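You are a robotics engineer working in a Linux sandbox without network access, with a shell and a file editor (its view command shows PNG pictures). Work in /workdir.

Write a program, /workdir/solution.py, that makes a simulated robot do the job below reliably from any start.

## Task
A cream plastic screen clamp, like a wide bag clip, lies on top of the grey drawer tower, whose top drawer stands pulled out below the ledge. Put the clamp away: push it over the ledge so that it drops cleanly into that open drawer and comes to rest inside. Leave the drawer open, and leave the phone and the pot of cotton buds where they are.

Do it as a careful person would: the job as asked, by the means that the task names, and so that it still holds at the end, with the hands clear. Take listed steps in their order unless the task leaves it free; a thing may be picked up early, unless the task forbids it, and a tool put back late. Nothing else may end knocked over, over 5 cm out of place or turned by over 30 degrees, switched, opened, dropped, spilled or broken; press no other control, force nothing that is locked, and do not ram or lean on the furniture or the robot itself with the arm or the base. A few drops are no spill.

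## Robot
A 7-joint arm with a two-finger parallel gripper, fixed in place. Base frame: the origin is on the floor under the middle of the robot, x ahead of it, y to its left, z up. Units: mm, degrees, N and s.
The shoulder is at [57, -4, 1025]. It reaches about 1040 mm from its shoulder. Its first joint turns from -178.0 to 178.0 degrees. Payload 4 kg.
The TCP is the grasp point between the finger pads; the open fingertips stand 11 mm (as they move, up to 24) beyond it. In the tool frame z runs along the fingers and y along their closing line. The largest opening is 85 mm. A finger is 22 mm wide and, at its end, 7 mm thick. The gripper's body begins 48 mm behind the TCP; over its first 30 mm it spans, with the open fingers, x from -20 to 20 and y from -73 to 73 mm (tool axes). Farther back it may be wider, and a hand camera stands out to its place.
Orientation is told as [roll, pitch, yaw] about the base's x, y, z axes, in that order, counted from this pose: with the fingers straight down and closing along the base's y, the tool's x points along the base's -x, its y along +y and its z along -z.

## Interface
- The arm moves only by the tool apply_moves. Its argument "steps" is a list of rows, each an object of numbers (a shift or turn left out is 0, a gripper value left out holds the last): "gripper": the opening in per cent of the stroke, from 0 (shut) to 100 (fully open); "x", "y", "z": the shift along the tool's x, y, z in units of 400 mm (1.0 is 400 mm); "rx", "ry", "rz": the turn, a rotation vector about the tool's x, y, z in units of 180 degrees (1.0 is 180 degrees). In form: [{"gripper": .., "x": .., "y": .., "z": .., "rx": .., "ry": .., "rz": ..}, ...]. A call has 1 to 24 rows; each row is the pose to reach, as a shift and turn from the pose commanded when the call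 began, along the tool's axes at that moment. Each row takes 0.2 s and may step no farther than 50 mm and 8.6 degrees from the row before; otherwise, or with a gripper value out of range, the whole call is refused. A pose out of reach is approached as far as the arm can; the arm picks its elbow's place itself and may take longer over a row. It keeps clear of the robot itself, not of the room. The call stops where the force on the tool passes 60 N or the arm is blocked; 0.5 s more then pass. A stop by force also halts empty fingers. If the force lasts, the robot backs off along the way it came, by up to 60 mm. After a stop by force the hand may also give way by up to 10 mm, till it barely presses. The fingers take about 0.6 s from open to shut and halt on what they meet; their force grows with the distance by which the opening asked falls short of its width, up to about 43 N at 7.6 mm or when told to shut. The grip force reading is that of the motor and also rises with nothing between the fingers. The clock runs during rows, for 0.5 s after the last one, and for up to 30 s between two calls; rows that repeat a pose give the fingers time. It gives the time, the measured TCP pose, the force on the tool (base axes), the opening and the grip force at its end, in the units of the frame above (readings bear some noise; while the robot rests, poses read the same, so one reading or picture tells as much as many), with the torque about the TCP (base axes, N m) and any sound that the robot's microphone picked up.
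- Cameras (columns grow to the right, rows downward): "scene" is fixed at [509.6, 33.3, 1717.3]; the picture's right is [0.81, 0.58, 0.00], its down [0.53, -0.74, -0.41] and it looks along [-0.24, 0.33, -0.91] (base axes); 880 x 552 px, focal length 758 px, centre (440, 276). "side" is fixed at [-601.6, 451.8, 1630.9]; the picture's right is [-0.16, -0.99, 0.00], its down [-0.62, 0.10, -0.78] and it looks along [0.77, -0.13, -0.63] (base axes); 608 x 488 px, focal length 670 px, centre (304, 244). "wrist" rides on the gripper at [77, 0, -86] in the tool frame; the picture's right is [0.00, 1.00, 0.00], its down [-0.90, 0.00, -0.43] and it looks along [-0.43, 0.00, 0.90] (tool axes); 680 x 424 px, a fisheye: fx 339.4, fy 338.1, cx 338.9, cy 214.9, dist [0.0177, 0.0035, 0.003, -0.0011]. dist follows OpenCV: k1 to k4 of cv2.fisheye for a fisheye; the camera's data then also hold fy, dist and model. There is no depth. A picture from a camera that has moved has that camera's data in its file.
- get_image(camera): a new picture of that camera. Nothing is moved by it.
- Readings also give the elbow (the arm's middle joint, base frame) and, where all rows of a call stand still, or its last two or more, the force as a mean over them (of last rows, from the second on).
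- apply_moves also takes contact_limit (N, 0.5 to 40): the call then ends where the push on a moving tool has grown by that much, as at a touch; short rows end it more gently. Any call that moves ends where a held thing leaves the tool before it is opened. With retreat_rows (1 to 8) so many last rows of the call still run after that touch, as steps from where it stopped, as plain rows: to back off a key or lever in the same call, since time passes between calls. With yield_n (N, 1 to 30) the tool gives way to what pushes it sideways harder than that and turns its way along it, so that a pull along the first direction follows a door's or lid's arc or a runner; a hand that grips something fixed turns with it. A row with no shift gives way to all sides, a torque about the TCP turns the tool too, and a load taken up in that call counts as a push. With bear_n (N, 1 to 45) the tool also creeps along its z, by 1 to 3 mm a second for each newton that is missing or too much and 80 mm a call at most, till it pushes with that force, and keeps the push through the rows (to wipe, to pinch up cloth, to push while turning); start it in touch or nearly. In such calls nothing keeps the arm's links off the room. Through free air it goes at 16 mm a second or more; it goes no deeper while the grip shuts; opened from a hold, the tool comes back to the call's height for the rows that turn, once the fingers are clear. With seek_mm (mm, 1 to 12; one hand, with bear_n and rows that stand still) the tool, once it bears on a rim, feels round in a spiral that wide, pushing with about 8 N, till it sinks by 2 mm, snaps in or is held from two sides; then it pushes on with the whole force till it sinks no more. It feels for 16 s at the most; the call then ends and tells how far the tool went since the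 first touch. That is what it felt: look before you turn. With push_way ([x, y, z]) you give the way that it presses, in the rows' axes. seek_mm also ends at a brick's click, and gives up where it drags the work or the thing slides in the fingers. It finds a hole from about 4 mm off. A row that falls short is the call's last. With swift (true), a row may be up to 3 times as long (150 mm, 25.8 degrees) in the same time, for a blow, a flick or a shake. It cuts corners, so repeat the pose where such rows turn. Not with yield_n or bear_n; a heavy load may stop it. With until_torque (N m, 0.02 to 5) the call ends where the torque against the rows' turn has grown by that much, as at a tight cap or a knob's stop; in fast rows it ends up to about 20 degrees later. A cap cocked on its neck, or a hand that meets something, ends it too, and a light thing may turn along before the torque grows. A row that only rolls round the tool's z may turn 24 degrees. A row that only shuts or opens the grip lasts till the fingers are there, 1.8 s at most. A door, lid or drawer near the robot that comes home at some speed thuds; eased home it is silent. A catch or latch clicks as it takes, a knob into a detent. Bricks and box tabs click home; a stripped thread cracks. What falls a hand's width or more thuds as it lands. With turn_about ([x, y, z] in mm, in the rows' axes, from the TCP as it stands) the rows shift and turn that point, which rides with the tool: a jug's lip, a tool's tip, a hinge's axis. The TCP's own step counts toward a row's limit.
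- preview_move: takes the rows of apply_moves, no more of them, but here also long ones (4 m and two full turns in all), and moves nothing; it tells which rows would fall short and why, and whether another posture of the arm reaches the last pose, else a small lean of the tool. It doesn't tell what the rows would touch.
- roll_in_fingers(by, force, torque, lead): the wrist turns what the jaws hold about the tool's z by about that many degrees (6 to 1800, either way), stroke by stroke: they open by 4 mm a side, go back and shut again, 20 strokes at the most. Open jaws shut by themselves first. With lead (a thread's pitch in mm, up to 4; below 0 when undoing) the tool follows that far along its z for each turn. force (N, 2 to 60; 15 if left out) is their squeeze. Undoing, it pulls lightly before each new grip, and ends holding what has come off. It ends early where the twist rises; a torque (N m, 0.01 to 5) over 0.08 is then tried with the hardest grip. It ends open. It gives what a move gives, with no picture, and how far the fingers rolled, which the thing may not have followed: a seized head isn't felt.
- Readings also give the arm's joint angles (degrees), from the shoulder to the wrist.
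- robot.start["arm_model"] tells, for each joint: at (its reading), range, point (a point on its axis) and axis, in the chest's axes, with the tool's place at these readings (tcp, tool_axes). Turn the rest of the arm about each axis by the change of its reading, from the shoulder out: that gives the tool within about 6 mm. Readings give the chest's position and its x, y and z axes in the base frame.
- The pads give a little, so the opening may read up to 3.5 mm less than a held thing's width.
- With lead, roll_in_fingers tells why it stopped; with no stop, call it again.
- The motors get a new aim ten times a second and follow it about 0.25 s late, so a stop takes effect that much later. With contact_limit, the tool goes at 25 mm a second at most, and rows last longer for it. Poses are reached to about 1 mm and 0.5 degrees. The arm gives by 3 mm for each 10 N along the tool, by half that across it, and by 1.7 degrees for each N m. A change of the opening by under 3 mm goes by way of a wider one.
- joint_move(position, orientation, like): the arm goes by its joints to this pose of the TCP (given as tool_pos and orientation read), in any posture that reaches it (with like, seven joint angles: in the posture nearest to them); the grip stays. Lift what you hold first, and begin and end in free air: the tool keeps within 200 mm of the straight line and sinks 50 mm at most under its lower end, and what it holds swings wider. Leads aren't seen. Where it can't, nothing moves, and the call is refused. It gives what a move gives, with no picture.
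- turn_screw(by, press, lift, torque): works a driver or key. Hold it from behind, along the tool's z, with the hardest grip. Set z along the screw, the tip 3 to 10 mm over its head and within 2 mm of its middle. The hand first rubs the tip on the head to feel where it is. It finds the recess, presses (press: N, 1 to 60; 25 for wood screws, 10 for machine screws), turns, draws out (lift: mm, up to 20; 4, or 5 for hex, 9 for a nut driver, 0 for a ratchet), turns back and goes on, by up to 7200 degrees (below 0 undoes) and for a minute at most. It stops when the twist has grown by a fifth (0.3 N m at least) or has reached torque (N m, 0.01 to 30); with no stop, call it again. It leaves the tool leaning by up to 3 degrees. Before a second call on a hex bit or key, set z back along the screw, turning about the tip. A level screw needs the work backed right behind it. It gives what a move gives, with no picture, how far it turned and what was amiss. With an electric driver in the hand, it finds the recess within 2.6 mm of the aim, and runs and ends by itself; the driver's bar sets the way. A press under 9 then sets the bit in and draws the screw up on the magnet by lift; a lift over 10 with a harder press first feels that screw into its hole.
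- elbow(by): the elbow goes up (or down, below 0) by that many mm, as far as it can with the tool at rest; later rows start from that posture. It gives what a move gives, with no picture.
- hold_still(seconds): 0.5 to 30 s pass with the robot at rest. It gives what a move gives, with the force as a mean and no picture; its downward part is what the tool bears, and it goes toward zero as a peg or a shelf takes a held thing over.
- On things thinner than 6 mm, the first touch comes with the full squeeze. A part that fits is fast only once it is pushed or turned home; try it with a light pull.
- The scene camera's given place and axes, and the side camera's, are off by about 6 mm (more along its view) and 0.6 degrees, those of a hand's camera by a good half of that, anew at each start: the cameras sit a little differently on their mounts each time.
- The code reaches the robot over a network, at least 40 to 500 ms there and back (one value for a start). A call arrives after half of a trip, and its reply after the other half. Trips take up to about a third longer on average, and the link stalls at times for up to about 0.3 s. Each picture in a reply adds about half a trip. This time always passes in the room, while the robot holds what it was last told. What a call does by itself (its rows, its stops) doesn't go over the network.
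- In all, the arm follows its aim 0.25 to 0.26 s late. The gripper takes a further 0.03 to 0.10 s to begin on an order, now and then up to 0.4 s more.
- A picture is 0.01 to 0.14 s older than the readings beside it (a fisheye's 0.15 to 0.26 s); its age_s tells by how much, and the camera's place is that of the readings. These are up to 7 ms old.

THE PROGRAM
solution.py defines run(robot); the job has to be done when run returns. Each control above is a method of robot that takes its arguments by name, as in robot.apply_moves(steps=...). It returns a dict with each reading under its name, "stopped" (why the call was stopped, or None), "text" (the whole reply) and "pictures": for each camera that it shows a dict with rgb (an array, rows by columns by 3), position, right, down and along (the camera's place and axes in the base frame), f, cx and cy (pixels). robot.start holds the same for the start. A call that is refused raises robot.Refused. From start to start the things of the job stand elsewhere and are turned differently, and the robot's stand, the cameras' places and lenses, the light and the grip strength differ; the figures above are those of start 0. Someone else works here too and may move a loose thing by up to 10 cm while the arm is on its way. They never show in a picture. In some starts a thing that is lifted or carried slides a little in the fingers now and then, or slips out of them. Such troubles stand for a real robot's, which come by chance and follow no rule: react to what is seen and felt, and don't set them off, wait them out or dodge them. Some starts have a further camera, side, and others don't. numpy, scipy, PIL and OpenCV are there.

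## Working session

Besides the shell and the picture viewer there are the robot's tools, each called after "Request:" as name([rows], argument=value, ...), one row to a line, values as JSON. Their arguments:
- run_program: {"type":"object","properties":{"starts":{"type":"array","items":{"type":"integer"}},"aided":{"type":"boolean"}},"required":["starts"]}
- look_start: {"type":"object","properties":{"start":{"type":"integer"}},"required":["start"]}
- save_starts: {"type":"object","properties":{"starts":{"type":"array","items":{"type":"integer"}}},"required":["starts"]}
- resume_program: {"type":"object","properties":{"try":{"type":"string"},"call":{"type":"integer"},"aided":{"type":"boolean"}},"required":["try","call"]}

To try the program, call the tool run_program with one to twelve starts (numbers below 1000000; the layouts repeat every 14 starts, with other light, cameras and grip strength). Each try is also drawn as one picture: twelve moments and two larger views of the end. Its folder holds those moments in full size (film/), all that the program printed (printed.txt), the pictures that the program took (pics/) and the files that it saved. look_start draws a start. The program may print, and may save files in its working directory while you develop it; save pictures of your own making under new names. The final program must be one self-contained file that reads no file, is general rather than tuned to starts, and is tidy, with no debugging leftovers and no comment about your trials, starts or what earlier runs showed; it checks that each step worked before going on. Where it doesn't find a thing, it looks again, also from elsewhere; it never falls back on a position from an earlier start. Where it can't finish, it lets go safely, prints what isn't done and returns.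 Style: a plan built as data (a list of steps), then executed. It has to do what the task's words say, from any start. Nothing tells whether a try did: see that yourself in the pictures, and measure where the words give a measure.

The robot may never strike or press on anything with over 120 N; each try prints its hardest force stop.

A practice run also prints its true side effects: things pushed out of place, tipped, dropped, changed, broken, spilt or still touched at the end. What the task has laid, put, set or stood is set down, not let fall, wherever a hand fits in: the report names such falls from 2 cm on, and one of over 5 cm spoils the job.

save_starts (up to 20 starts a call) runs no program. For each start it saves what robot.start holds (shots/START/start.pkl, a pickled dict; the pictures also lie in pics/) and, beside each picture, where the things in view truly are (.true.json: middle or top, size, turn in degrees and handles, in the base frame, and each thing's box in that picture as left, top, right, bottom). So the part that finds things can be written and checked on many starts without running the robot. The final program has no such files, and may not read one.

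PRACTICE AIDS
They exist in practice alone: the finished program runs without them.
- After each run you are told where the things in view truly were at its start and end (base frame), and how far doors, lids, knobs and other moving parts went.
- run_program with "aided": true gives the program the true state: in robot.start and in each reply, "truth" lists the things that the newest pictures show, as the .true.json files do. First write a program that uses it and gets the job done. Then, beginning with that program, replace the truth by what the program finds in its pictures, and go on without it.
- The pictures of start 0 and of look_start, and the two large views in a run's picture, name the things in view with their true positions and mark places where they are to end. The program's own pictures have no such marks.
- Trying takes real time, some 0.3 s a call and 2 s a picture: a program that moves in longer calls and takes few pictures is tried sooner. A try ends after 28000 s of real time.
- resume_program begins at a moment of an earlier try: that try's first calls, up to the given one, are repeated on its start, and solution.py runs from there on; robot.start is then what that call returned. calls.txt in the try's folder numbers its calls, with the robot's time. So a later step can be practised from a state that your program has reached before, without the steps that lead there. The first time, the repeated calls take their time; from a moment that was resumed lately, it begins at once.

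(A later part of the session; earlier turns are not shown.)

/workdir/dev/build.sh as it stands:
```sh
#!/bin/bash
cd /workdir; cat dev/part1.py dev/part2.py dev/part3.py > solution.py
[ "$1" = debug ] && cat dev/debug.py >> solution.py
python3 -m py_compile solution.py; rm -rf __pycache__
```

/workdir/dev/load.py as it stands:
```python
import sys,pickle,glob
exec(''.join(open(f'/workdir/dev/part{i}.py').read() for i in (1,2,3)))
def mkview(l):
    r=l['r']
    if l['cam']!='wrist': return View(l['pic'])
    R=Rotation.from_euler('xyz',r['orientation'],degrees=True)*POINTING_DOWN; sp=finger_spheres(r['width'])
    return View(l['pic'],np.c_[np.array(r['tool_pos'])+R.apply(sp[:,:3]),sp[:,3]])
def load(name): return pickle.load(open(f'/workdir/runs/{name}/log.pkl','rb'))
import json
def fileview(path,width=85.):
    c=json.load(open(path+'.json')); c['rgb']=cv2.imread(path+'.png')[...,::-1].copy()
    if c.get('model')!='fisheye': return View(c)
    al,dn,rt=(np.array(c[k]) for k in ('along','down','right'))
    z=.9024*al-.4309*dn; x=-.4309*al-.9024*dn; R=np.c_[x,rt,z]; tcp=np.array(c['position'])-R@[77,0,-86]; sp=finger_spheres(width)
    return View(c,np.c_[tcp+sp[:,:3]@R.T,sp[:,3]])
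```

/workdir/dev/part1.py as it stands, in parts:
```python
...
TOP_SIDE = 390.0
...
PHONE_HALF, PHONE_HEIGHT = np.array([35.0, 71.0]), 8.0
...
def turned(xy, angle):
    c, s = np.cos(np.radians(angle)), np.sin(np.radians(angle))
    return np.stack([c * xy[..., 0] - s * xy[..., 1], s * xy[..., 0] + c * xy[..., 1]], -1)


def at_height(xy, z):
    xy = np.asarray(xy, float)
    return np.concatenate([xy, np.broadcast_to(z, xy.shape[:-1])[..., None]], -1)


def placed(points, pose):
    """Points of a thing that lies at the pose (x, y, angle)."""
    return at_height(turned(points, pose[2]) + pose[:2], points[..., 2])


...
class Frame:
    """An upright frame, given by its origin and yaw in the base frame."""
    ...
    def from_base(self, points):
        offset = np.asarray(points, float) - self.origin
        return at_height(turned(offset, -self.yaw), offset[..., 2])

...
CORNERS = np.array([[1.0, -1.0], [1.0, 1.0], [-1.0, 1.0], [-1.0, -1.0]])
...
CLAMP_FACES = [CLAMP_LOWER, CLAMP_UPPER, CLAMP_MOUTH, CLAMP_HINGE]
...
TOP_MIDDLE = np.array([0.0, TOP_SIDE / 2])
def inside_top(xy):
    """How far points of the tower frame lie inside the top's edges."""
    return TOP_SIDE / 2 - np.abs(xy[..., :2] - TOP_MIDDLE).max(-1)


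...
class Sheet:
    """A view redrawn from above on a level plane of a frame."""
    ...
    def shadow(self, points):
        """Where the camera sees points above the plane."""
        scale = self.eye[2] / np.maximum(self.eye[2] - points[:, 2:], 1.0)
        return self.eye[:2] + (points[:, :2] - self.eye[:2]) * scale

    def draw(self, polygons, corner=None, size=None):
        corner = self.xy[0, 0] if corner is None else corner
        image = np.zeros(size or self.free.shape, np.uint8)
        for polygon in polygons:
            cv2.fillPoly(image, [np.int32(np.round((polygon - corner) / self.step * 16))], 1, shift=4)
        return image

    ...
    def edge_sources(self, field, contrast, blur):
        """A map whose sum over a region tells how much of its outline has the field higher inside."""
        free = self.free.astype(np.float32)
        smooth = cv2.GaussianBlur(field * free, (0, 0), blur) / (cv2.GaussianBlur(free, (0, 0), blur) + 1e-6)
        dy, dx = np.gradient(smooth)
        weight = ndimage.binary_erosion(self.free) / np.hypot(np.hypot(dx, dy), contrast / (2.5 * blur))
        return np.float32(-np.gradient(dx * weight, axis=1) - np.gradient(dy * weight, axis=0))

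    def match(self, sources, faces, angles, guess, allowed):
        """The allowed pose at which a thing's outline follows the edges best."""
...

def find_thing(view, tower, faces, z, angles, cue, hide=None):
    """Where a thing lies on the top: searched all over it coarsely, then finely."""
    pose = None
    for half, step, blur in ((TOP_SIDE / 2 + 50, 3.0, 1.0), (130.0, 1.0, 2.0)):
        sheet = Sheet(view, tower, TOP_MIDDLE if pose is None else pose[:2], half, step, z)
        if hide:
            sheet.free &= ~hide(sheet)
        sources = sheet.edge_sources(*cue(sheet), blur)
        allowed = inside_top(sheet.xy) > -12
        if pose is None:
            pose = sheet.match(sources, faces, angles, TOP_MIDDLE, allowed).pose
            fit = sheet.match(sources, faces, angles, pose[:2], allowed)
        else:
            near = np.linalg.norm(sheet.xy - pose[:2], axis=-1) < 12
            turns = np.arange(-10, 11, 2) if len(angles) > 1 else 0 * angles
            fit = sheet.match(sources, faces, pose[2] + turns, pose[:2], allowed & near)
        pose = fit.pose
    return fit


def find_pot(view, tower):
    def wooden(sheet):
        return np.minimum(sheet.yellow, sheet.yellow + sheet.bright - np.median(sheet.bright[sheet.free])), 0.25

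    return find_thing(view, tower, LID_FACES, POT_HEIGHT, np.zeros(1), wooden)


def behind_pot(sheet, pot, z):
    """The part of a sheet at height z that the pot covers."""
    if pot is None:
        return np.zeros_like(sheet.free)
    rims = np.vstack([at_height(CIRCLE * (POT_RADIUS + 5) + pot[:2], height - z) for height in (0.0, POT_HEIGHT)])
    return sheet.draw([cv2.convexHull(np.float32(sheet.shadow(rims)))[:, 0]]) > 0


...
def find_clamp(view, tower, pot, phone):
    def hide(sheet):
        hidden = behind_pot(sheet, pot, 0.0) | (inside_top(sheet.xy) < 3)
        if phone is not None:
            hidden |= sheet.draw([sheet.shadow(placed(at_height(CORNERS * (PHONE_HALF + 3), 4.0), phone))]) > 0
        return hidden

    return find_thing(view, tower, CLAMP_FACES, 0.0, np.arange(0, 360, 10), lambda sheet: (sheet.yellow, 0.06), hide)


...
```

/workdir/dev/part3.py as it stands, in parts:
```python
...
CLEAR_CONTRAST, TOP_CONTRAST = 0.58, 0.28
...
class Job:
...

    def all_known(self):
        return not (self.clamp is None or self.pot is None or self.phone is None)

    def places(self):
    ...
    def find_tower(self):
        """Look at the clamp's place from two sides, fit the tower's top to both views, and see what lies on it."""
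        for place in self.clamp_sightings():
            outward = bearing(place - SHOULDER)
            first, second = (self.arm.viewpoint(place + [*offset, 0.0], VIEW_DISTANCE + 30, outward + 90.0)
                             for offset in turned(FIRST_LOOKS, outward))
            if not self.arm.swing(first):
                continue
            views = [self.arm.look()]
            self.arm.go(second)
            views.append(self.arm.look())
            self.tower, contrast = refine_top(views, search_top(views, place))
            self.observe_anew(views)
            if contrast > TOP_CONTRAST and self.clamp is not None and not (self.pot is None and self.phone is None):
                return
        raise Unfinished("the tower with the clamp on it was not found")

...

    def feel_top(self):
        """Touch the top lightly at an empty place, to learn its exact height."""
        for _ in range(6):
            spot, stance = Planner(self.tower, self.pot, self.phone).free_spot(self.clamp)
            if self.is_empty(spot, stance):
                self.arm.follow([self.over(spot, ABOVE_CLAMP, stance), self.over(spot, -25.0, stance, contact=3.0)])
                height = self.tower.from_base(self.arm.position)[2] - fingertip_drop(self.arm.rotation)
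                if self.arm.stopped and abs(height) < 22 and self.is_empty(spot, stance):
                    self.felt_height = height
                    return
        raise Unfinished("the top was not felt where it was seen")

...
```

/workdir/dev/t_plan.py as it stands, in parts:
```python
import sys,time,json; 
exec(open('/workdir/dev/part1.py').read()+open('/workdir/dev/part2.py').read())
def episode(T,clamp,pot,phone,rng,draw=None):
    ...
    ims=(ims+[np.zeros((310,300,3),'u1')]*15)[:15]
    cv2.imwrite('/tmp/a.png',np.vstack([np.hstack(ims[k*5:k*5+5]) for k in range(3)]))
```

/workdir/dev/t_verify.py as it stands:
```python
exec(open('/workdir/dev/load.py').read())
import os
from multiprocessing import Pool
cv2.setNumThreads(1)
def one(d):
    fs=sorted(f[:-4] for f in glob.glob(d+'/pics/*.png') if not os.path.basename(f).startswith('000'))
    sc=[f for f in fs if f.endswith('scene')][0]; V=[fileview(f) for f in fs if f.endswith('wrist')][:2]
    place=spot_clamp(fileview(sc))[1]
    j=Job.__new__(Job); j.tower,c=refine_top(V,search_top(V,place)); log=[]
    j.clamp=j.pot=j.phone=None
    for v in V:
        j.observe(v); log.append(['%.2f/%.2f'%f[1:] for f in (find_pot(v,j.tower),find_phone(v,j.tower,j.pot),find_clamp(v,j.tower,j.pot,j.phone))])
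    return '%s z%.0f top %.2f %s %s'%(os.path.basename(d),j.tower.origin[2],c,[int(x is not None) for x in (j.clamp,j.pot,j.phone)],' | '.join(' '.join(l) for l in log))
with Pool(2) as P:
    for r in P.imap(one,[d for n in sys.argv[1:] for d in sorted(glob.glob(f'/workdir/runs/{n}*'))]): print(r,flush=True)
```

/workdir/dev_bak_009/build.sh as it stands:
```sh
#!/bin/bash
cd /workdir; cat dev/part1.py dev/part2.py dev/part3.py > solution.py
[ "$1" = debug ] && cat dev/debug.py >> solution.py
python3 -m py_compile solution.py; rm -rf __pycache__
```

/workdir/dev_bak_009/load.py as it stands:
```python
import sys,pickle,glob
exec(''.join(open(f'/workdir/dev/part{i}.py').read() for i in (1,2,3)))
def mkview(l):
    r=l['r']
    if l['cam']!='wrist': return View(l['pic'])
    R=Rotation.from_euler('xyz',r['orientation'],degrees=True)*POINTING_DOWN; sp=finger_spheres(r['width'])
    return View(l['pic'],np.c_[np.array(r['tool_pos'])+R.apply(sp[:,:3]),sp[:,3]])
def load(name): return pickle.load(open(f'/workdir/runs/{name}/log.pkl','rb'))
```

```bash
cd /workdir && python3 - <<'E'
def sub(path, old, new):
    s=open(path).read(); assert s.count(old)==1,(path,old,s.count(old)); open(path,'w').write(s.replace(old,new))
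p='dev/part3.py'
sub(p,'''            if contrast > TOP_CONTRAST and self.clamp is not None and not (self.pot is None and self.phone is None):
''','''            if contrast > TOP_CONTRAST and self.things_known() >= 2:
''')
sub(p,'''    def all_known(self):
        return not (self.clamp is None or self.pot is None or self.phone is None)
''','''    def things_known(self):
        return sum(pose is not None for pose in (self.clamp, self.pot, self.phone))

    def all_known(self):
        return self.things_known() == 3
''')
E
for r in 008_start5 009_start33 007_start5; do echo $r; grep -E '^(obs|top|==|push)' runs/$r/dbg.txt | cut -c1-190 | head -16; done
cat > /tmp/t.py <<'E'
exec(open('/workdir/dev/load.py').read())
rows=[]
for n in ('008_start5','009_start33'):
    L=load(n); T=Frame(*[l for l in L if l['step']=='feel_top'][0]['tower']); row=[]
    for l in [l for l in L if l['cam']=='wrist'][:6]:
        v=mkview(l); f=find_clamp(v,T,np.array([100,248,0.]),np.array([-65,95,14.])); s=Sheet(v,T,np.array([160,110.]),90,.6)
        im=np.dstack([np.uint8(np.clip((s.yellow-np.median(s.yellow))*900+100,0,255))]*3); b=np.dstack([np.uint8(np.clip(np.exp(s.bright),0,255))]*3)
        for face in CLAMP_FACES[:2]: cv2.polylines(im,[np.int32((s.shadow(placed(face,f.pose))-s.xy[0,0])/.6)],True,(0,0,255),1)
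        cv2.line(im,(int((195-70)/.6),0),(int((195-70)/.6),300),(0,255,0),1)
        o=np.vstack([b[::-1],im[::-1]]); cv2.putText(o,'%.2f/%.2f'%f[1:],(5,20),0,.6,(0,0,255),2); row.append(o)
    rows.append(np.hstack(row))
cv2.imwrite('/tmp/a.png',cv2.resize(np.vstack(rows),None,fx=.8,fy=.8))
E
python3 /tmp/t.py
```

```text
008_start5
== find_tower
top [447.6, 405.6, 840.0] [425.7, 382.7, 875.3] -44.6 0.41
== find_drawer
top [425.7, 382.7, 875.3] [426.1, 383.6, 875.9] -44.7 0.43
obs 5 clamp [160.0, 111.0, 270.0] err [-0.9, 2.3, -0.7] tilt 0 pot [99.0, 249.0, 0.0] phone [-61.0, 93.0, 14.0]  0.86/0.65 0.88/1.00 0.60/0.76
obs 5 clamp [160.0, 111.0, 270.0] err [-0.9, 2.3, -0.7] tilt 0 pot [101.0, 249.0, 0.0] phone [-60.0, 93.0, 14.0]  0.76/1.00 0.89/1.00 0.41/0.28
obs 5 clamp [164.0, 108.0, 270.0] err [3.1, -0.7, -0.7] tilt 0 pot [101.0, 249.0, 0.0] phone [-59.0, 92.0, 14.0]  0.36/1.00 0.91/1.00 0.59/0.80
== feel_top
obs 6 clamp [162.0, 110.0, 270.0] err [1.1, 1.3, -0.7] tilt 0 pot [101.0, 249.0, 0.0] phone [-59.0, 92.0, 14.0]  0.86/0.68 0.72/0.36 0.73/0.64
== push_clamp
push ([202.9, 144.3], [171.7, 118.1], 'side', 174.2, 'lean', 15.0, 'fresh')
obs 7 clamp [162.0, 109.0, 270.0] err [1.1, 0.3, -0.7] tilt 0 pot [100.0, 249.0, 0.0] phone [-59.0, 92.0, 14.0]  0.86/1.00 0.24/0.78 0.65/0.77
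obs 8 clamp [161.0, 110.0, 272.0] err [0.1, 1.3, 1.3] tilt 0 pot [100.0, 249.0, 0.0] phone [-59.0, 92.0, 14.0]  0.18/0.85 0.67/0.78
obs 9 clamp [161.0, 109.0, 270.0] err [0.1, 0.3, -0.7] tilt 0 pot [100.0, 249.0, 0.0] phone [-59.0, 92.0, 14.0]  0.42/0.42 0.73/0.72
push ([203.6, 143.2], [170.9, 116.9], 'side', 174.2, 'lean', 15.0, '')
obs 10 clamp [140.0, 93.0, 268.0] err [0.4, -0.5, -0.7] tilt 0 pot [100.0, 249.0, 0.0] phone [-59.0, 92.0, 14.0]  0.20/0.81 0.80/0.80
009_start33
== find_tower
top [418.6, 379.1, 880.0] [426.3, 379.4, 878.8] -45.2 0.44
== find_drawer
top [426.3, 379.4, 878.8] [426.6, 379.6, 879.4] -45.5 0.4
obs 5 clamp [162.0, 112.0, 270.0] err [5.8, -1.5, -1.5] tilt 0 pot [101.0, 250.0, 0.0] phone [-59.0, 94.0, 14.0]  0.84/0.70 0.86/1.00 0.65/0.67
obs 5 clamp [162.0, 112.0, 270.0] err [5.8, -1.5, -1.5] tilt 0 pot [102.0, 249.0, 0.0] phone [-58.0, 93.0, 14.0]  0.75/1.00 0.87/1.00 0.35/0.33
obs 5 clamp [161.0, 109.0, 270.0] err [4.8, -4.5, -1.5] tilt 0 pot [102.0, 249.0, 0.0] phone [-60.0, 92.0, 14.0]  0.38/1.00 0.89/1.00 0.61/0.82
== feel_top
obs 6 clamp [161.0, 113.0, 270.0] err [4.8, -0.5, -1.5] tilt 0 pot [101.0, 253.0, 0.0] phone [-60.0, 92.0, 14.0]  0.79/0.88 0.89/0.40 0.73/0.50
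== push_clamp
push ([196.5, 154.3], [161.6, 134.1], 'side', 159.4, 'lean', 15.0, 'fresh')
obs 7 clamp [160.0, 112.0, 270.0] err [3.8, -1.5, -1.5] tilt 0 pot [97.0, 253.0, 0.0] phone [-60.0, 92.0, 14.0]  0.88/1.00 0.33/0.68 0.67/0.88
obs 8 clamp [159.0, 112.0, 270.0] err [2.8, -1.5, -1.5] tilt 0 pot [97.0, 253.0, 0.0] phone [-60.0, 92.0, 14.0]  0.40/0.46 0.71/0.83
obs 9 clamp [160.0, 112.0, 270.0] err [3.8, -1.5, -1.5] tilt 0 pot [97.0, 253.0, 0.0] phone [-60.0, 92.0, 14.0]  0.29/0.66 0.77/0.76
push ([196.2, 154.1], [160.4, 134.0], 'side', 159.4, 'lean', 15.0, '')
obs 10 clamp [140.0, 101.0, 272.0] err [3.5, -2.4, 0.5] tilt 0 pot [97.0, 253.0, 0.0] phone [-60.0, 92.0, 14.0]  0.37/0.58 0.79/0.68
007_start5
== find_tower
top [494.0, 436.4, 790.0] [504.1, 428.1, 792.0] -44.2 0.36
obs 1 clamp None err None tilt 0 pot None phone None  0.39/1.00 0.46/1.00 0.50/1.00
== find_drawer
top [504.1, 428.1, 792.0] [502.3, 421.9, 802.7] -44.2 0.1
```

View /tmp/a.png

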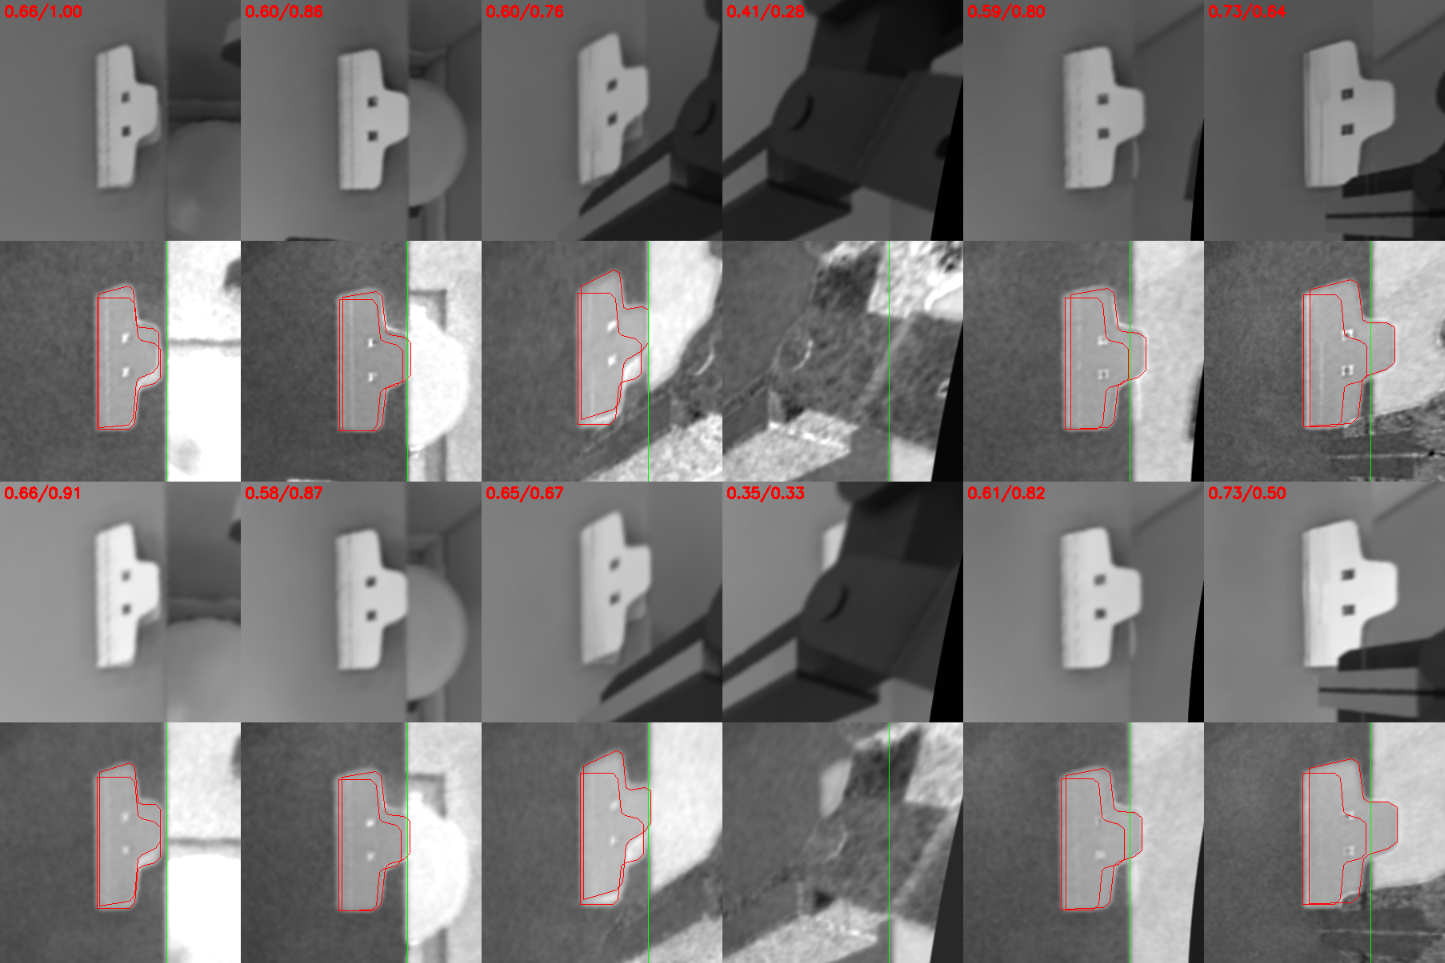

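```bash
cd /workdir && cat > dev/t_cue.py <<'E'
src=open('/workdir/dev/load.py').read(); exec(src)
import os,re
from multiprocessing import Pool
cv2.setNumThreads(1)
KS=(0,.08,.15,.25)
def fc(view,tower,pot,phone,k):
    def hide(sheet):
        return behind_pot(sheet, pot, 0.0) | (inside_top(sheet.xy) < 3) | (sheet.draw([sheet.shadow(placed(at_height(CORNERS * (PHONE_HALF + 3), 4.0), phone))]) > 0)
    return find_thing(view, tower, CLAMP_FACES, 0.0, np.arange(0, 360, 10), lambda s: (s.yellow+k*s.bright, 0.06), hide)
def one(d):
    n=os.path.basename(d); L=load(n); T=Frame(*L[-1]['tower']); out=[]
    obs=[l for l in open(d+'/dbg.txt') if l.startswith('obs')]
    pot,phone=(np.array(eval(re.search(k+r' (\[.*?\])',obs[2])[1])) for k in ('pot','phone'))
    for i,l in enumerate(L):
        if l['cam']!='wrist' or l['step']=='find_tower': continue
        v=mkview(l); t=[t for t in l['truth'] or [] if t['name']=='screen clamp' and t['centre'][2]>870]; p=None
        if t:
            if t[0]['tilt']>3: continue
            p=np.array(t[0]['centre'],float); p[:2]+=turned(np.array([0,-5.5]),t[0]['yaw']); p=np.r_[T.from_base(p)[:2],t[0]['yaw']-T.yaw]
        fs=[fc(v,T,pot,phone,k) for k in KS]
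        out.append((n,i,p,T.from_base(v.eye)[2],[(f.contrast,f.seen,f.pose) for f in fs]))
    return out
if __name__=='__main__':
    with Pool(2) as P: R=sum(P.map(one,[d for n in ('008','009','010') for d in sorted(glob.glob(f'/workdir/runs/{n}*'))],1),[])
    pickle.dump(R,open('/tmp/cue.pkl','wb'))
E
cat > dev/t_cue2.py <<'E'
import pickle,numpy as np
R=pickle.load(open('/tmp/cue.pkl','rb')); print(len(R))
for k in range(len(R[0][4])):
    good=[];bad=[];E=[]
    for n,i,p,h,fs in R:
        c,s,q=fs[k]; elig=s>(.22 if q[1]<45 else .45); m=c-.8*max(0,.4-s)
        if p is not None and np.linalg.norm(q[:2]-p[:2])<14 and abs((q[2]-p[2]+180)%360-180)<15:
            if elig: good.append(m); E.append((np.linalg.norm(q[:2]-p[:2]),abs((q[2]-p[2]+180)%360-180)))
        elif elig: bad.append((round(float(m),2),n[2:],i,p is not None and int(np.linalg.norm(q[:2]-p[:2]))))
    good=np.array(good); print(k,'good',len(good),'>.58',(good>.58).sum(),np.percentile(good,[1,5,10,25,50]).round(2),'err',np.percentile(E,[50,95],axis=0).round(1).T.tolist(),'\n   bad',sorted(bad)[::-1][:7])
E
OMP_NUM_THREADS=1 timeout 570 python3 dev/t_cue.py && python3 dev/t_cue2.py
```

```text
505
0 good 371 >.58 368 [0.59 0.7  0.74 0.78 0.83] err [[3.2, 6.6], [0.7, 2.0]] 
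   bad [(0.83, '0_start41', 19, 35), (0.52, '8_start6', 9, 5), (0.5, '8_start11', 23, 10), (0.49, '0_start48', 17, 10), (0.45, '9_start35', 14, 12), (0.44, '0_start43', 19, 5), (0.43, '0_start48', 13, 14)]
1 good 364 >.58 363 [0.68 0.78 0.82 0.85 0.89] err [[3.2, 6.7], [0.6, 1.9]] 
   bad [(0.9, '0_start41', 19, 36), (0.58, '9_start35', 25, 13), (0.56, '8_start6', 9, 5), (0.54, '8_start11', 23, 10), (0.51, '0_start48', 17, 11), (0.49, '0_start30', 16, 31), (0.48, '0_start50', 10, 12)]
2 good 350 >.58 347 [0.64 0.81 0.85 0.88 0.91] err [[3.1, 6.5], [0.6, 1.9]] 
   bad [(0.93, '0_start41', 19, 36), (0.57, '8_start6', 9, 6), (0.56, '8_start11', 23, 10), (0.53, '9_start32', 18, 207), (0.51, '0_start48', 17, 11), (0.5, '0_start48', 13, 21), (0.49, '9_start32', 10, 14)]
3 good 341 >.58 336 [0.34 0.82 0.87 0.91 0.93] err [[3.1, 6.6], [0.7, 2.0]] 
   bad [(0.95, '0_start41', 19, 36), (0.59, '8_start11', 23, 10), (0.56, '0_start48', 13, 21), (0.54, '0_start48', 12, 20), (0.54, '0_start43', 19, 5), (0.53, '0_start48', 17, 14), (0.51, '9_start41', 4, 147)]
```

```bash
cd /workdir && cat >> dev/t_cue2.py <<'E'
for n,i,p,h,fs in R:
    if n in('008_start5','009_start33') and i<10: print(n,i,['%.2f/%.2f'%f[:2] for f in fs])
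for n,i,p,h,fs in R:
    ok=[p is not None and np.linalg.norm(f[2][:2]-p[:2])<14 and f[0]>.58 and f[1]>(.22 if f[2][1]<45 else .45) for f in fs]
    if ok[0] and not all(ok): print('lost',n,i,round(h),['%.2f/%.2f'%f[:2] for f in fs],p.round(),fs[-1][2])
E
sed -i 's/^KS=.*/KS=(0,.04,.06,.08)/' dev/t_cue.py; OMP_NUM_THREADS=1 timeout 570 python3 dev/t_cue.py && python3 dev/t_cue2.py
```

```text
505
0 good 371 >.58 368 [0.59 0.7  0.74 0.78 0.83] err [[3.2, 6.6], [0.7, 2.0]] 
   bad [(0.83, '0_start41', 19, 35), (0.52, '8_start6', 9, 5), (0.5, '8_start11', 23, 10), (0.49, '0_start48', 17, 10), (0.45, '9_start35', 14, 12), (0.44, '0_start43', 19, 5), (0.43, '0_start48', 13, 14)]
1 good 371 >.58 369 [0.65 0.75 0.78 0.82 0.86] err [[3.3, 6.8], [0.7, 1.8]] 
   bad [(0.87, '0_start41', 19, 36), (0.56, '9_start35', 25, 12), (0.54, '8_start6', 9, 5), (0.52, '8_start11', 23, 10), (0.51, '0_start48', 17, 11), (0.46, '0_start43', 19, 5), (0.44, '9_start35', 26, 12)]
2 good 370 >.58 369 [0.68 0.77 0.8  0.84 0.88] err [[3.3, 6.8], [0.7, 1.9]] 
   bad [(0.89, '0_start41', 19, 36), (0.57, '9_start35', 25, 12), (0.55, '8_start6', 9, 5), (0.53, '8_start11', 23, 10), (0.51, '0_start48', 17, 11), (0.46, '0_start43', 19, 5), (0.44, '9_start35', 26, 12)]
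3 good 364 >.58 363 [0.68 0.78 0.82 0.85 0.89] err [[3.2, 6.7], [0.6, 1.9]] 
   bad [(0.9, '0_start41', 19, 36), (0.58, '9_start35', 25, 13), (0.56, '8_start6', 9, 5), (0.54, '8_start11', 23, 10), (0.51, '0_start48', 17, 11), (0.49, '0_start30', 16, 31), (0.48, '0_start50', 10, 12)]
008_start5 3 ['0.60/0.76', '0.72/0.74', '0.76/0.74', '0.79/0.74']
008_start5 4 ['0.41/0.28', '0.41/0.28', '0.42/0.28', '0.42/0.28']
008_start5 5 ['0.59/0.80', '0.73/0.81', '0.78/0.81', '0.82/0.81']
008_start5 6 ['0.73/0.64', '0.79/0.66', '0.81/0.66', '0.84/0.66']
008_start5 7 ['0.65/0.77', '0.78/0.77', '0.83/0.77', '0.87/0.77']
008_start5 8 ['0.67/0.78', '0.82/0.77', '0.86/0.77', '0.89/0.77']
008_start5 9 ['0.73/0.72', '0.82/0.72', '0.85/0.72', '0.87/0.72']
009_start33 3 ['0.65/0.67', '0.74/0.67', '0.77/0.67', '0.80/0.67']
009_start33 4 ['0.35/0.33', '0.37/0.33', '0.38/0.33', '0.39/0.33']
009_start33 5 ['0.61/0.82', '0.73/0.82', '0.78/0.82', '0.81/0.82']
009_start33 6 ['0.73/0.50', '0.80/0.50', '0.82/0.50', '0.84/0.50']
009_start33 7 ['0.67/0.88', '0.79/0.88', '0.83/0.88', '0.86/0.89']
009_start33 8 ['0.71/0.83', '0.81/0.83', '0.85/0.83', '0.87/0.83']
009_start33 9 ['0.77/0.76', '0.85/0.76', '0.87/0.76', '0.89/0.76']
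lost 009_start30 11 91 ['0.71/0.69', '0.57/0.68', '0.73/0.69', '0.73/0.69'] [71. 73. 64.] [69. 69. 66.]
lost 009_start32 17 157 ['0.83/0.58', '0.87/0.58', '0.88/0.58', '0.28/0.83'] [79. 15. 19.] [155. 204.  80.]
lost 009_start32 18 111 ['0.72/0.53', '0.75/0.53', '0.82/0.50', '0.50/0.44'] [79. 15. 19.] [145. 237.  80.]
lost 009_start32 19 113 ['0.78/0.39', '0.89/0.36', '0.25/0.92', '0.27/0.82'] [52.  2. 16.] [ 95. 131.  82.]
lost 009_start35 25 113 ['0.86/0.53', '0.56/0.51', '0.57/0.51', '0.58/0.51'] [ 68.  24. 213.] [74. 12. 62.]
lost 009_start41 14 125 ['0.90/0.36', '0.92/0.37', '0.94/0.37', '0.19/0.76'] [79.  3. 16.] [ 12. 287. 102.]
lost 010_start30 16 104 ['0.83/0.28', '0.85/0.28', '0.86/0.28', '0.54/0.33'] [50.  7. 26.] [ 72.  30. 210.]
lost 010_start48 11 108 ['0.88/0.65', '0.90/0.65', '0.42/0.61', '0.91/0.66'] [101.  52. 214.] [100.  51. 214.]
lost 010_start48 12 107 ['0.86/0.65', '0.88/0.65', '0.89/0.65', '0.46/0.55'] [ 82.  37. 214.] [82. 18. 62.]
lost 010_start50 10 113 ['0.73/0.71', '0.76/0.71', '0.79/0.70', '0.48/0.71'] [104.  83. 210.] [113.  74.  54.]
```

```bash
cd /workdir && python3 - <<'E'
p='dev/part1.py'; s=open(p).read()
a=s.index('def find_thing('); b=s.index('def find_pot(')
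s=s[:a]+'''def find_thing(view, tower, faces, z, angles, cue, hide=None):
    """Where a thing lies on the top: searched all over it coarsely, then finely."""
    place = TOP_MIDDLE
    for half, step, blur, reach in ((TOP_SIDE / 2 + 50, 3.0, 1.0, np.inf), (130.0, 1.0, 2.0, 25.0)):
        sheet = Sheet(view, tower, place, half, step, z)
        if hide:
            sheet.free &= ~hide(sheet)
        sources = sheet.edge_sources(*cue(sheet), blur)
        allowed = (inside_top(sheet.xy) > -12) & (np.linalg.norm(sheet.xy - place, axis=-1) < reach)
        rough = sheet.match(sources, faces, angles, place, allowed).pose
        turns = rough[2] + np.arange(-10, 11, 2) if step == 1 and len(angles) > 1 else angles
        fit = sheet.match(sources, faces, turns, rough[:2], allowed)
        place = fit.pose[:2]
    return fit


'''+s[b:]
old='''    return find_thing(view, tower, CLAMP_FACES, 0.0, np.arange(0, 360, 10), lambda sheet: (sheet.yellow, 0.06), hide)
'''
assert old in s
s=s.replace(old,'''    def cream(sheet):
        return sheet.yellow + 0.05 * sheet.bright, 0.06

    return find_thing(view, tower, CLAMP_FACES, 0.0, np.arange(0, 360, 10), cream, hide)
''')
open(p,'w').write(s)
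E
sed -i 's/^KS=.*/KS=(0,.035,.05)/' dev/t_cue.py; time OMP_NUM_THREADS=1 timeout 570 python3 dev/t_cue.py && python3 dev/t_cue2.py | grep -v "^00"
```

```text
505
0 good 379 >.58 378 [0.64 0.73 0.76 0.79 0.83] err [[3.2, 6.6], [0.5, 1.5]] 
   bad [(0.83, '0_start41', 19, 35), (0.2, '0_start38', 6, 35), (0.11, '8_start3', 29, False), (0.11, '0_start41', 31, False), (0.1, '9_start28', 9, 173), (0.09, '8_start3', 28, False), (0.09, '8_start3', 27, False)]
1 good 380 >.58 379 [0.73 0.78 0.8  0.83 0.86] err [[3.2, 6.6], [0.5, 1.6]] 
   bad [(0.86, '0_start41', 19, 35), (0.23, '8_start3', 27, False), (0.21, '0_start38', 6, 36), (0.2, '8_start3', 29, False), (0.17, '0_start41', 31, False), (0.16, '0_start46', 6, 41), (0.14, '9_start38', 16, False)]
2 good 380 >.58 379 [0.76 0.78 0.81 0.84 0.87] err [[3.2, 6.8], [0.5, 1.7]] 
   bad [(0.87, '0_start41', 19, 35), (0.26, '8_start3', 27, False), (0.24, '8_start3', 29, False), (0.21, '0_start38', 6, 36), (0.19, '0_start43', 27, False), (0.19, '0_start41', 31, False), (0.19, '0_start40', 15, False)]
real	6m19.790s
user	11m57.816s
sys	0m0.892s
```

```bash
cd /workdir && sed -n 1,200p runs/010_start41/dbg.txt | grep -E '^(obs (18|19|20) )' | cut -c1-120; OMP_NUM_THREADS=1 timeout 400 python3 dev/t_verify.py 008_start0 008_start5 009_start33 011_start103 011_start102
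dev/build.sh debug && cat >> solution.py <<'E'
# dev only: a false first sighting, then no help from the fixed cameras
_sc=spot_clamp; _n=[0]
def spot_clamp(view):
    _n[0]+=1
    if _n[0]==1: return 0.7,np.array([440.,780,800])
    if _n[0]<=3 or view.camera.get('model')!='fisheye': return 0.0,None
    return _sc(view)
E
```

```text
obs 18 clamp [84.0, 6.0, 16.0] err [3.3, 3.6, 0.3] tilt 0 pot [105.0, 252.0, 0.0] phone [-60.0, 120.0, 14.0]  0.81/1.00 
obs 19 clamp [82.0, 55.0, 16.0] err [5.5, -35.0, 4.3] tilt 0 pot [105.0, 252.0, 0.0] phone [-60.0, 120.0, 14.0]  0.23/0.
obs 20 clamp [78.0, 103.0, 8.0] err [2.5, 3.8, 0.3] tilt 0 pot [105.0, 252.0, 0.0] phone [-59.0, 124.0, 14.0]  0.21/1.00
008_start0 z876 top 0.48 [1, 0, 1] 0.31/1.00 0.85/1.00 0.87/1.00 | 0.87/0.44 0.79/1.00 0.86/1.00
008_start5 z861 top 0.31 [1, 1, 1] 0.86/1.00 0.91/0.83 0.73/1.00 | 0.87/1.00 0.91/1.00 0.68/0.87
009_start33 z879 top 0.44 [1, 1, 1] 0.88/1.00 0.87/1.00 0.71/1.00 | 0.91/0.93 0.89/1.00 0.74/0.87
011_start103 z675 top 0.29 [1, 0, 0] 0.43/1.00 0.39/1.00 0.67/1.00 | 0.45/1.00 0.39/1.00 0.64/1.00
011_start102 z876 top 0.49 [1, 1, 1] 0.86/1.00 0.89/1.00 0.79/0.98 | 0.91/0.87 0.91/1.00 0.82/0.98
```

Request:
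run_program(starts=[103,14,13], aided=true)

```text
start 103: the program ran to its end; ended at 41 s after 23 calls; force stops 0; side effects: none; picture: runs/015_start103/film.png
truly, at the start (base frame, mm): screen clamp middle [621.0, 344.0, 887.0], turned -134.0 degrees; top drawer tower drawer inside top [420.0, 378.0, 665.0], turned -45.0 degrees; clamp jaw middle [616.0, 349.0, 894.0], turned to -19.0 degrees (shut 0.0, open 20.0); phone middle [449.0, 492.0, 884.0], turned -31.0 degrees; top drawer tower drawer middle [417.0, 375.0, 729.0], slid to 200.0 (shut 0.0, open 304.0); cotton bud pot middle [672.0, 488.0, 927.0], turned -45.0 degrees; coiled cable middle [351.0, 259.0, 686.0], turned -46.0 degrees
truly, at the end (base frame, mm): screen clamp middle [621.0, 344.0, 887.0], turned -134.0 degrees; top drawer tower drawer inside top [420.0, 378.0, 665.0], turned -45.0 degrees
truly, parts that move: clamp jaw turns from 0 (shut) to 20 (open) degrees: -19 at the start, -19 to -19 on the way, -19 at the end; top drawer tower drawer slides from 0 (shut) to 304 (open) mm: 200 at the start, 200 to 200 on the way, 200 at the end; bath lid turns from 0 (shut) to 100 (open) degrees: -0 at the start, -0 to -0 on the way, -0 at the end; start key slides from 0 (shut) to 2 (open) mm: -0 at the start, -0 to -0 on the way, -0 at the end; third right spares cabinet drawer slides from 0 (shut) to 125 (open) mm: 0 at the start, 0 to 0 on the way, 0 at the end; bottom right spares cabinet drawer slides from 0 (shut) to 125 (open) mm: 0 at the start, 0 to 0 on the way, 0 at the end; second right spares cabinet drawer slides from 0 (shut) to 125 (open) mm: 0 at the start, 0 to 0 on the way, 0 at the end; bottom third spares cabinet drawer slides from 0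 (shut) to 125 (open) mm: 0 at the start, 0 to 0 on the way, 0 at the end
Stopped: the tower with the clamp on it was not found. Not done: find the tower; find the open drawer and the things on the top; feel the height of the top; push the clamp over the ledge; check that the clamp lies in the drawer.

start 14: the program ran to its end; ended at 133 s after 74 calls; force stops 0; side effects: none; picture: runs/015_start14/film.png
truly, at the start (base frame, mm): screen clamp middle [468.0, 476.0, 887.0], turned 35.0 degrees; top drawer tower drawer inside top [314.0, 343.0, 665.0], turned -45.0 degrees; clamp jaw middle [472.0, 470.0, 894.0], turned to -19.0 degrees (shut 0.0, open 20.0); phone middle [342.0, 592.0, 884.0], turned -31.0 degrees; cotton bud pot middle [566.0, 453.0, 927.0], turned -45.0 degrees; top drawer tower drawer middle [311.0, 339.0, 729.0], slid to 200.0 (shut 0.0, open 304.0); bottle cap middle [-71.0, 438.0, 923.0], turned -45.0 degrees; coiled cable middle [143.0, 327.0, 700.0], turned -44.0 degrees; bath lid middle [37.0, 624.0, 877.0], turned to -0.0 degrees (shut 0.0, open 100.0); coiled cable middle [245.0, 224.0, 686.0], turned -47.0 degrees; coiled cable middle [143.0, 327.0, 686.0], turned -44.0 degrees; coiled cable middle [245.0, 224.0, 672.0], turned -47.0 degrees
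truly, at the end (base frame, mm): screen clamp middle [333.0, 289.0, 676.0], turned -56.0 degrees; top drawer tower drawer inside top [314.0, 343.0, 665.0], turned -45.0 degrees; bottle cap middle [-71.0, 438.0, 923.0], turned -45.0 degrees; top drawer tower drawer middle [311.0, 339.0, 729.0], slid to 200.0 (shut 0.0, open 304.0); phone middle [342.0, 592.0, 884.0], turned -31.0 degrees; cotton bud pot middle [566.0, 453.0, 927.0], turned -45.0 degrees; coiled cable middle [143.0, 327.0, 700.0], turned -44.0 degrees; coiled cable middle [245.0, 224.0, 686.0], turned -47.0 degrees
truly, parts that move: clamp jaw turns from 0 (shut) to 20 (open) degrees: -19 at the start, -19 to -19 on the way, -19 at the end; top drawer tower drawer slides from 0 (shut) to 304 (open) mm: 200 at the start, 200 to 200 on the way, 200 at the end; bath lid turns from 0 (shut) to 100 (open) degrees: -0 at the start, -0 to -0 on the way, -0 at the end; third right spares cabinet drawer slides from 0 (shut) to 125 (open) mm: 0 at the start, 0 to 0 on the way, 0 at the end; bottom right spares cabinet drawer slides from 0 (shut) to 125 (open) mm: 0 at the start, 0 to 0 on the way, 0 at the end; third third spares cabinet drawer slides from 0 (shut) to 125 (open) mm: 0 at the start, 0 to 0 on the way, 0 at the end; bottom third spares cabinet drawer slides from 0 (shut) to 125 (open) mm: 0 at the start, 0 to 0 on the way, 0 at the end; bottom second spares cabinet drawer slides from 0 (shut) to 125 (open) mm: 0 at the start, 0 to 0 on the way, 0 at the end
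The clamp lies in the open drawer.

start 13: the program ran to its end; ended at 36 s after 23 calls; force stops 0; side effects: none; picture: runs/015_start13/film.png
truly, at the start (base frame, mm): screen clamp middle [525.0, 280.0, 887.0], turned -33.0 degrees; top drawer tower drawer inside top [350.0, 307.0, 665.0], turned -45.0 degrees; bottle cap middle [-35.0, 403.0, 923.0], turned -45.0 degrees; bath lid middle [73.0, 589.0, 877.0], turned to -0.0 degrees (shut 0.0, open 100.0); phone middle [397.0, 440.0, 884.0], turned -31.0 degrees; water bottle middle [-35.0, 403.0, 844.0], turned -45.0 degrees; start key middle [57.0, 522.0, 787.0], slid to -0.0 (shut 0.0, open 2.0); ultrasonic bath middle [74.0, 590.0, 816.0], turned -45.0 degrees
truly, at the end (base frame, mm): screen clamp middle [525.0, 280.0, 887.0], turned -33.0 degrees; top drawer tower drawer inside top [350.0, 307.0, 665.0], turned -45.0 degrees; clamp jaw middle [521.0, 275.0, 894.0], turned to -19.0 degrees (shut 0.0, open 20.0)
truly, parts that move: bath lid turns from 0 (shut) to 100 (open) degrees: -0 at the start, -0 to -0 on the way, -0 at the end; start key slides from 0 (shut) to 2 (open) mm: -0 at the start, -0 to -0 on the way, -0 at the end; third right spares cabinet drawer slides from 0 (shut) to 125 (open) mm: 0 at the start, 0 to 0 on the way, 0 at the end; bottom right spares cabinet drawer slides from 0 (shut) to 125 (open) mm: 0 at the start, 0 to 0 on the way, 0 at the end; second right spares cabinet drawer slides from 0 (shut) to 125 (open) mm: 0 at the start, 0 to 0 on the way, 0 at the end; third third spares cabinet drawer slides from 0 (shut) to 125 (open) mm: 0 at the start, 0 to 0 on the way, 0 at the end; bottom third spares cabinet drawer slides from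 0 (shut) to 125 (open) mm: 0 at the start, 0 to 0 on the way, 0 at the end; second third spares cabinet drawer slides from 0 (shut) to 125 (open) mm: 0 at the start, 0 to 0 on the way, 0 at the end
Stopped: the tower with the clamp on it was not found. Not done: find the tower; find the open drawer and the things on the top; feel the height of the top; push the clamp over the ledge; check that the clamp lies in the drawer.
```

```bash
cd /workdir && ls runs | tail -5; for s in 103 13 14; do echo "== $s"; sed -n '1,/== find_drawer/p' runs/015_start$s/dbg.txt | cut -c1-200; done; cat > /tmp/t.py <<'E'
exec(open('/workdir/dev/load.py').read())
rows=[]
for s in (103,13,14):
    L=[l for l in load(f'015_start{s}') if l['cam']=='wrist' and l['step']=='find_tower'][3:6]
    rows.append(np.hstack([cv2.resize(l['pic']['rgb'][...,::-1],(544,340)) for l in L]))
cv2.imwrite('/tmp/a.png',np.vstack(rows))
E
python3 /tmp/t.py
```

```text
011_start105
011_start106
015_start103
015_start13
015_start14
== 103
== find_tower
    joint_move 4.5 [385.2, 595.7, 1060.3] h153.0 F [0.6, -0.2, -0.1] J [46, 43, -3, 49, -28, 76, 114] 
    hold_still 5.9 [385.4, 595.4, 1060.6] h153.3 F [0.2, -0.2, 0.1] J [46, 43, -3, 49, -28, 76, 114] ['mean force: [0.11, 0.07, 0.24]']
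    apply_moves 8.7 [344.5, 684.3, 1039.8] h133.2 F [0.5, 0.3, -0.4] J [51, 45, -7, 52, -31, 61, 116] ['mean force: [-0.23, 0.58, -0.02]']
top [122.1, 762.1, 680.0] [134.4, 757.9, 674.0] -44.8 0.3
obs 4 clamp [-27.0, 254.0, 88.0] err [-658.5, 205.1, 177.2] tilt 0 pot None phone None  0.43/1.00 0.38/1.00 0.68/1.00
obs 4 clamp [-8.0, 249.0, 88.0] err [-639.5, 200.1, 177.2] tilt 0 pot None phone None  0.45/1.00 0.38/1.00 0.67/1.00
    joint_move 18.5 [169.7, 309.5, 1175.6] h268.2 F [-0.5, -0.3, -0.7] J [47, -6, 6, 97, -31, 85, 124] 
    hold_still 19.8 [169.9, 310.0, 1175.4] h268.0 F [-0.1, 0.7, -0.2] J [47, -6, 6, 97, -31, 85, 124] ['mean force: [0.0, -0.11, -0.32]']
spot (0.0, None)
    joint_move 26.8 [310.5, 211.9, 1175.1] h267.7 F [0.2, -0.7, -0.3] J [12, -6, 2, 97, -31, 85, 125] 
    hold_still 28.2 [310.3, 212.1, 1175.0] h267.6 F [-1.1, 0.9, 0.1] J [12, -6, 2, 97, -31, 85, 125] ['mean force: [0.1, -0.23, 0.21]']
spot (0.0, None)
    joint_move 35.1 [382.6, 57.1, 1174.8] h267.4 F [-0.8, -0.6, 0.1] J [-13, -6, 5, 97, -31, 85, 124] 
    hold_still 36.5 [382.4, 57.6, 1174.9] h267.5 F [-0.2, -0.5, -0.5] J [-13, -6, 5, 97, -31, 85, 124] ['mean force: [0.13, -0.04, -0.15]']
spot (0.0, None)
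== 13
== find_tower
    joint_move 3.6 [385.7, 595.4, 1060.0] h152.7 F [-0.5, 0.9, -0.2] J [46, 43, -4, 48, -27, 76, 113] 
    hold_still 4.8 [385.1, 595.1, 1060.5] h153.2 F [0.0, 0.1, -0.1] J [46, 42, -4, 49, -27, 75, 113] ['mean force: [0.03, 0.16, -0.09]']
    apply_moves 7.0 [346.0, 684.7, 1040.6] h134.0 F [-0.3, -1.0, -0.2] J [51, 45, -6, 52, -32, 61, 116] ['mean force: [-0.32, 0.46, -0.05]']
top [377.1, 882.1, 700.0] [374.0, 894.1, 702.4] -44.9 0.02
obs 4 clamp None err None tilt 0 pot None phone None  0.32/1.00 0.34/1.00 0.28/0.89
obs 4 clamp None err None tilt 0 pot None phone None  0.31/1.00 0.32/1.00 0.39/1.00
    joint_move 16.5 [169.7, 309.6, 1174.7] h267.3 F [-0.3, 0.3, -0.7] J [52, -6, 10, 97, -30, 84, 124] 
    hold_still 17.7 [170.0, 309.9, 1174.4] h267.0 F [0.3, 0.4, -0.4] J [52, -6, 10, 97, -30, 85, 124] ['mean force: [-0.08, 0.17, -0.1]']
spot (0.0, None)
    joint_move 24.0 [310.0, 212.0, 1175.0] h267.6 F [0.2, 0.1, -0.3] J [12, -6, 1, 97, -31, 86, 125] 
    hold_still 25.2 [309.8, 212.3, 1175.0] h267.6 F [0.1, -0.8, 0.2] J [12, -6, 1, 97, -31, 86, 125] ['mean force: [-0.28, 0.02, -0.01]']
spot (np.float64(0.5133784933124622), array([497.5, 267. , 920. ]))
    joint_move 31.2 [382.2, 57.0, 1174.7] h267.3 F [-0.7, -0.2, -0.4] J [-14, -6, 5, 97, -31, 86, 125] 
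    hold_still 32.4 [382.2, 57.4, 1174.9] h267.5 F [-0.6, -1.0, -0.7] J [-14, -6, 5, 97, -31, 85, 125] ['mean force: [-0.19, -0.14, 0.0]']
spot (0.0, None)
== 14
== find_tower
    joint_move 2.5 [385.6, 595.6, 1061.0] h153.7 F [-0.2, -0.7, 0.5] J [46, 42, -3, 49, -28, 76, 113] 
    hold_still 3.6 [385.6, 595.4, 1061.0] h153.7 F [0.0, 0.4, -0.2] J [46, 42, -3, 49, -28, 76, 113] ['mean force: [0.06, -0.17, 0.1]']
    apply_moves 5.5 [344.9, 684.3, 1038.7] h132.1 F [0.4, -0.1, -0.1] J [51, 46, -7, 52, -31, 60, 115] ['mean force: [-0.17, 0.6, -0.38]']
top [394.5, 430.1, 730.0] [389.5, 440.7, 731.1] -43.0 0.19
obs 4 clamp None err None tilt 0 pot None phone None  0.31/1.00 0.49/1.00 0.36/1.00
obs 4 clamp None err None tilt 0 pot None phone None  0.26/1.00 0.45/0.89 0.40/0.91
    joint_move 14.6 [169.9, 309.4, 1174.5] h267.1 F [0.1, 0.2, 0.6] J [48, -7, 6, 97, -30, 84, 124] 
    hold_still 15.6 [170.0, 309.8, 1174.4] h267.0 F [0.7, -0.4, 0.1] J [48, -6, 6, 97, -30, 84, 124] ['mean force: [0.25, -0.04, -0.08]']
spot (0.0, None)
    joint_move 21.2 [310.3, 212.1, 1174.6] h267.2 F [0.1, -0.5, -0.3] J [13, -6, 3, 97, -31, 85, 125] 
    hold_still 22.2 [309.9, 212.4, 1174.8] h267.4 F [0.0, -0.7, -0.4] J [13, -6, 3, 97, -31, 85, 125] ['mean force: [-0.16, -0.21, -0.22]']
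spot (np.float64(0.8045966667530268), array([470.5, 472.5, 880. ]))
    joint_move 27.9 [416.5, 361.3, 1157.3] h250.3 F [-0.7, 0.5, -0.8] J [31, 27, 3, 56, -27, 99, 107] 
    hold_still 28.9 [416.5, 361.0, 1157.5] h250.5 F [0.2, -0.3, -0.5] J [31, 27, 3, 56, -27, 99, 107] ['mean force: [0.08, 0.14, 0.12]']
    apply_moves 30.8 [401.5, 471.2, 1152.4] h245.1 F [-0.3, -0.5, 0.4] J [39, 31, 0, 51, -29, 90, 100] ['mean force: [0.1, 0.87, -0.24]']
top [317.6, 354.6, 870.0] [319.0, 350.6, 880.2] -45.1 0.45
obs 12 clamp [20.0, 193.0, 80.0] err [-1.6, -0.2, -0.1] tilt 0 pot None phone [-155.0, 187.0, 14.0]  0.31/1.00 0.82/1.00 0.88/1.00
obs 12 clamp [20.0, 193.0, 80.0] err [-1.6, -0.2, -0.1] tilt 0 pot [99.0, 247.0, 0.0] phone [-155.0, 186.0, 14.0]  0.91/0.71 0.77/1.00 0.86/1.00
== find_drawer
```

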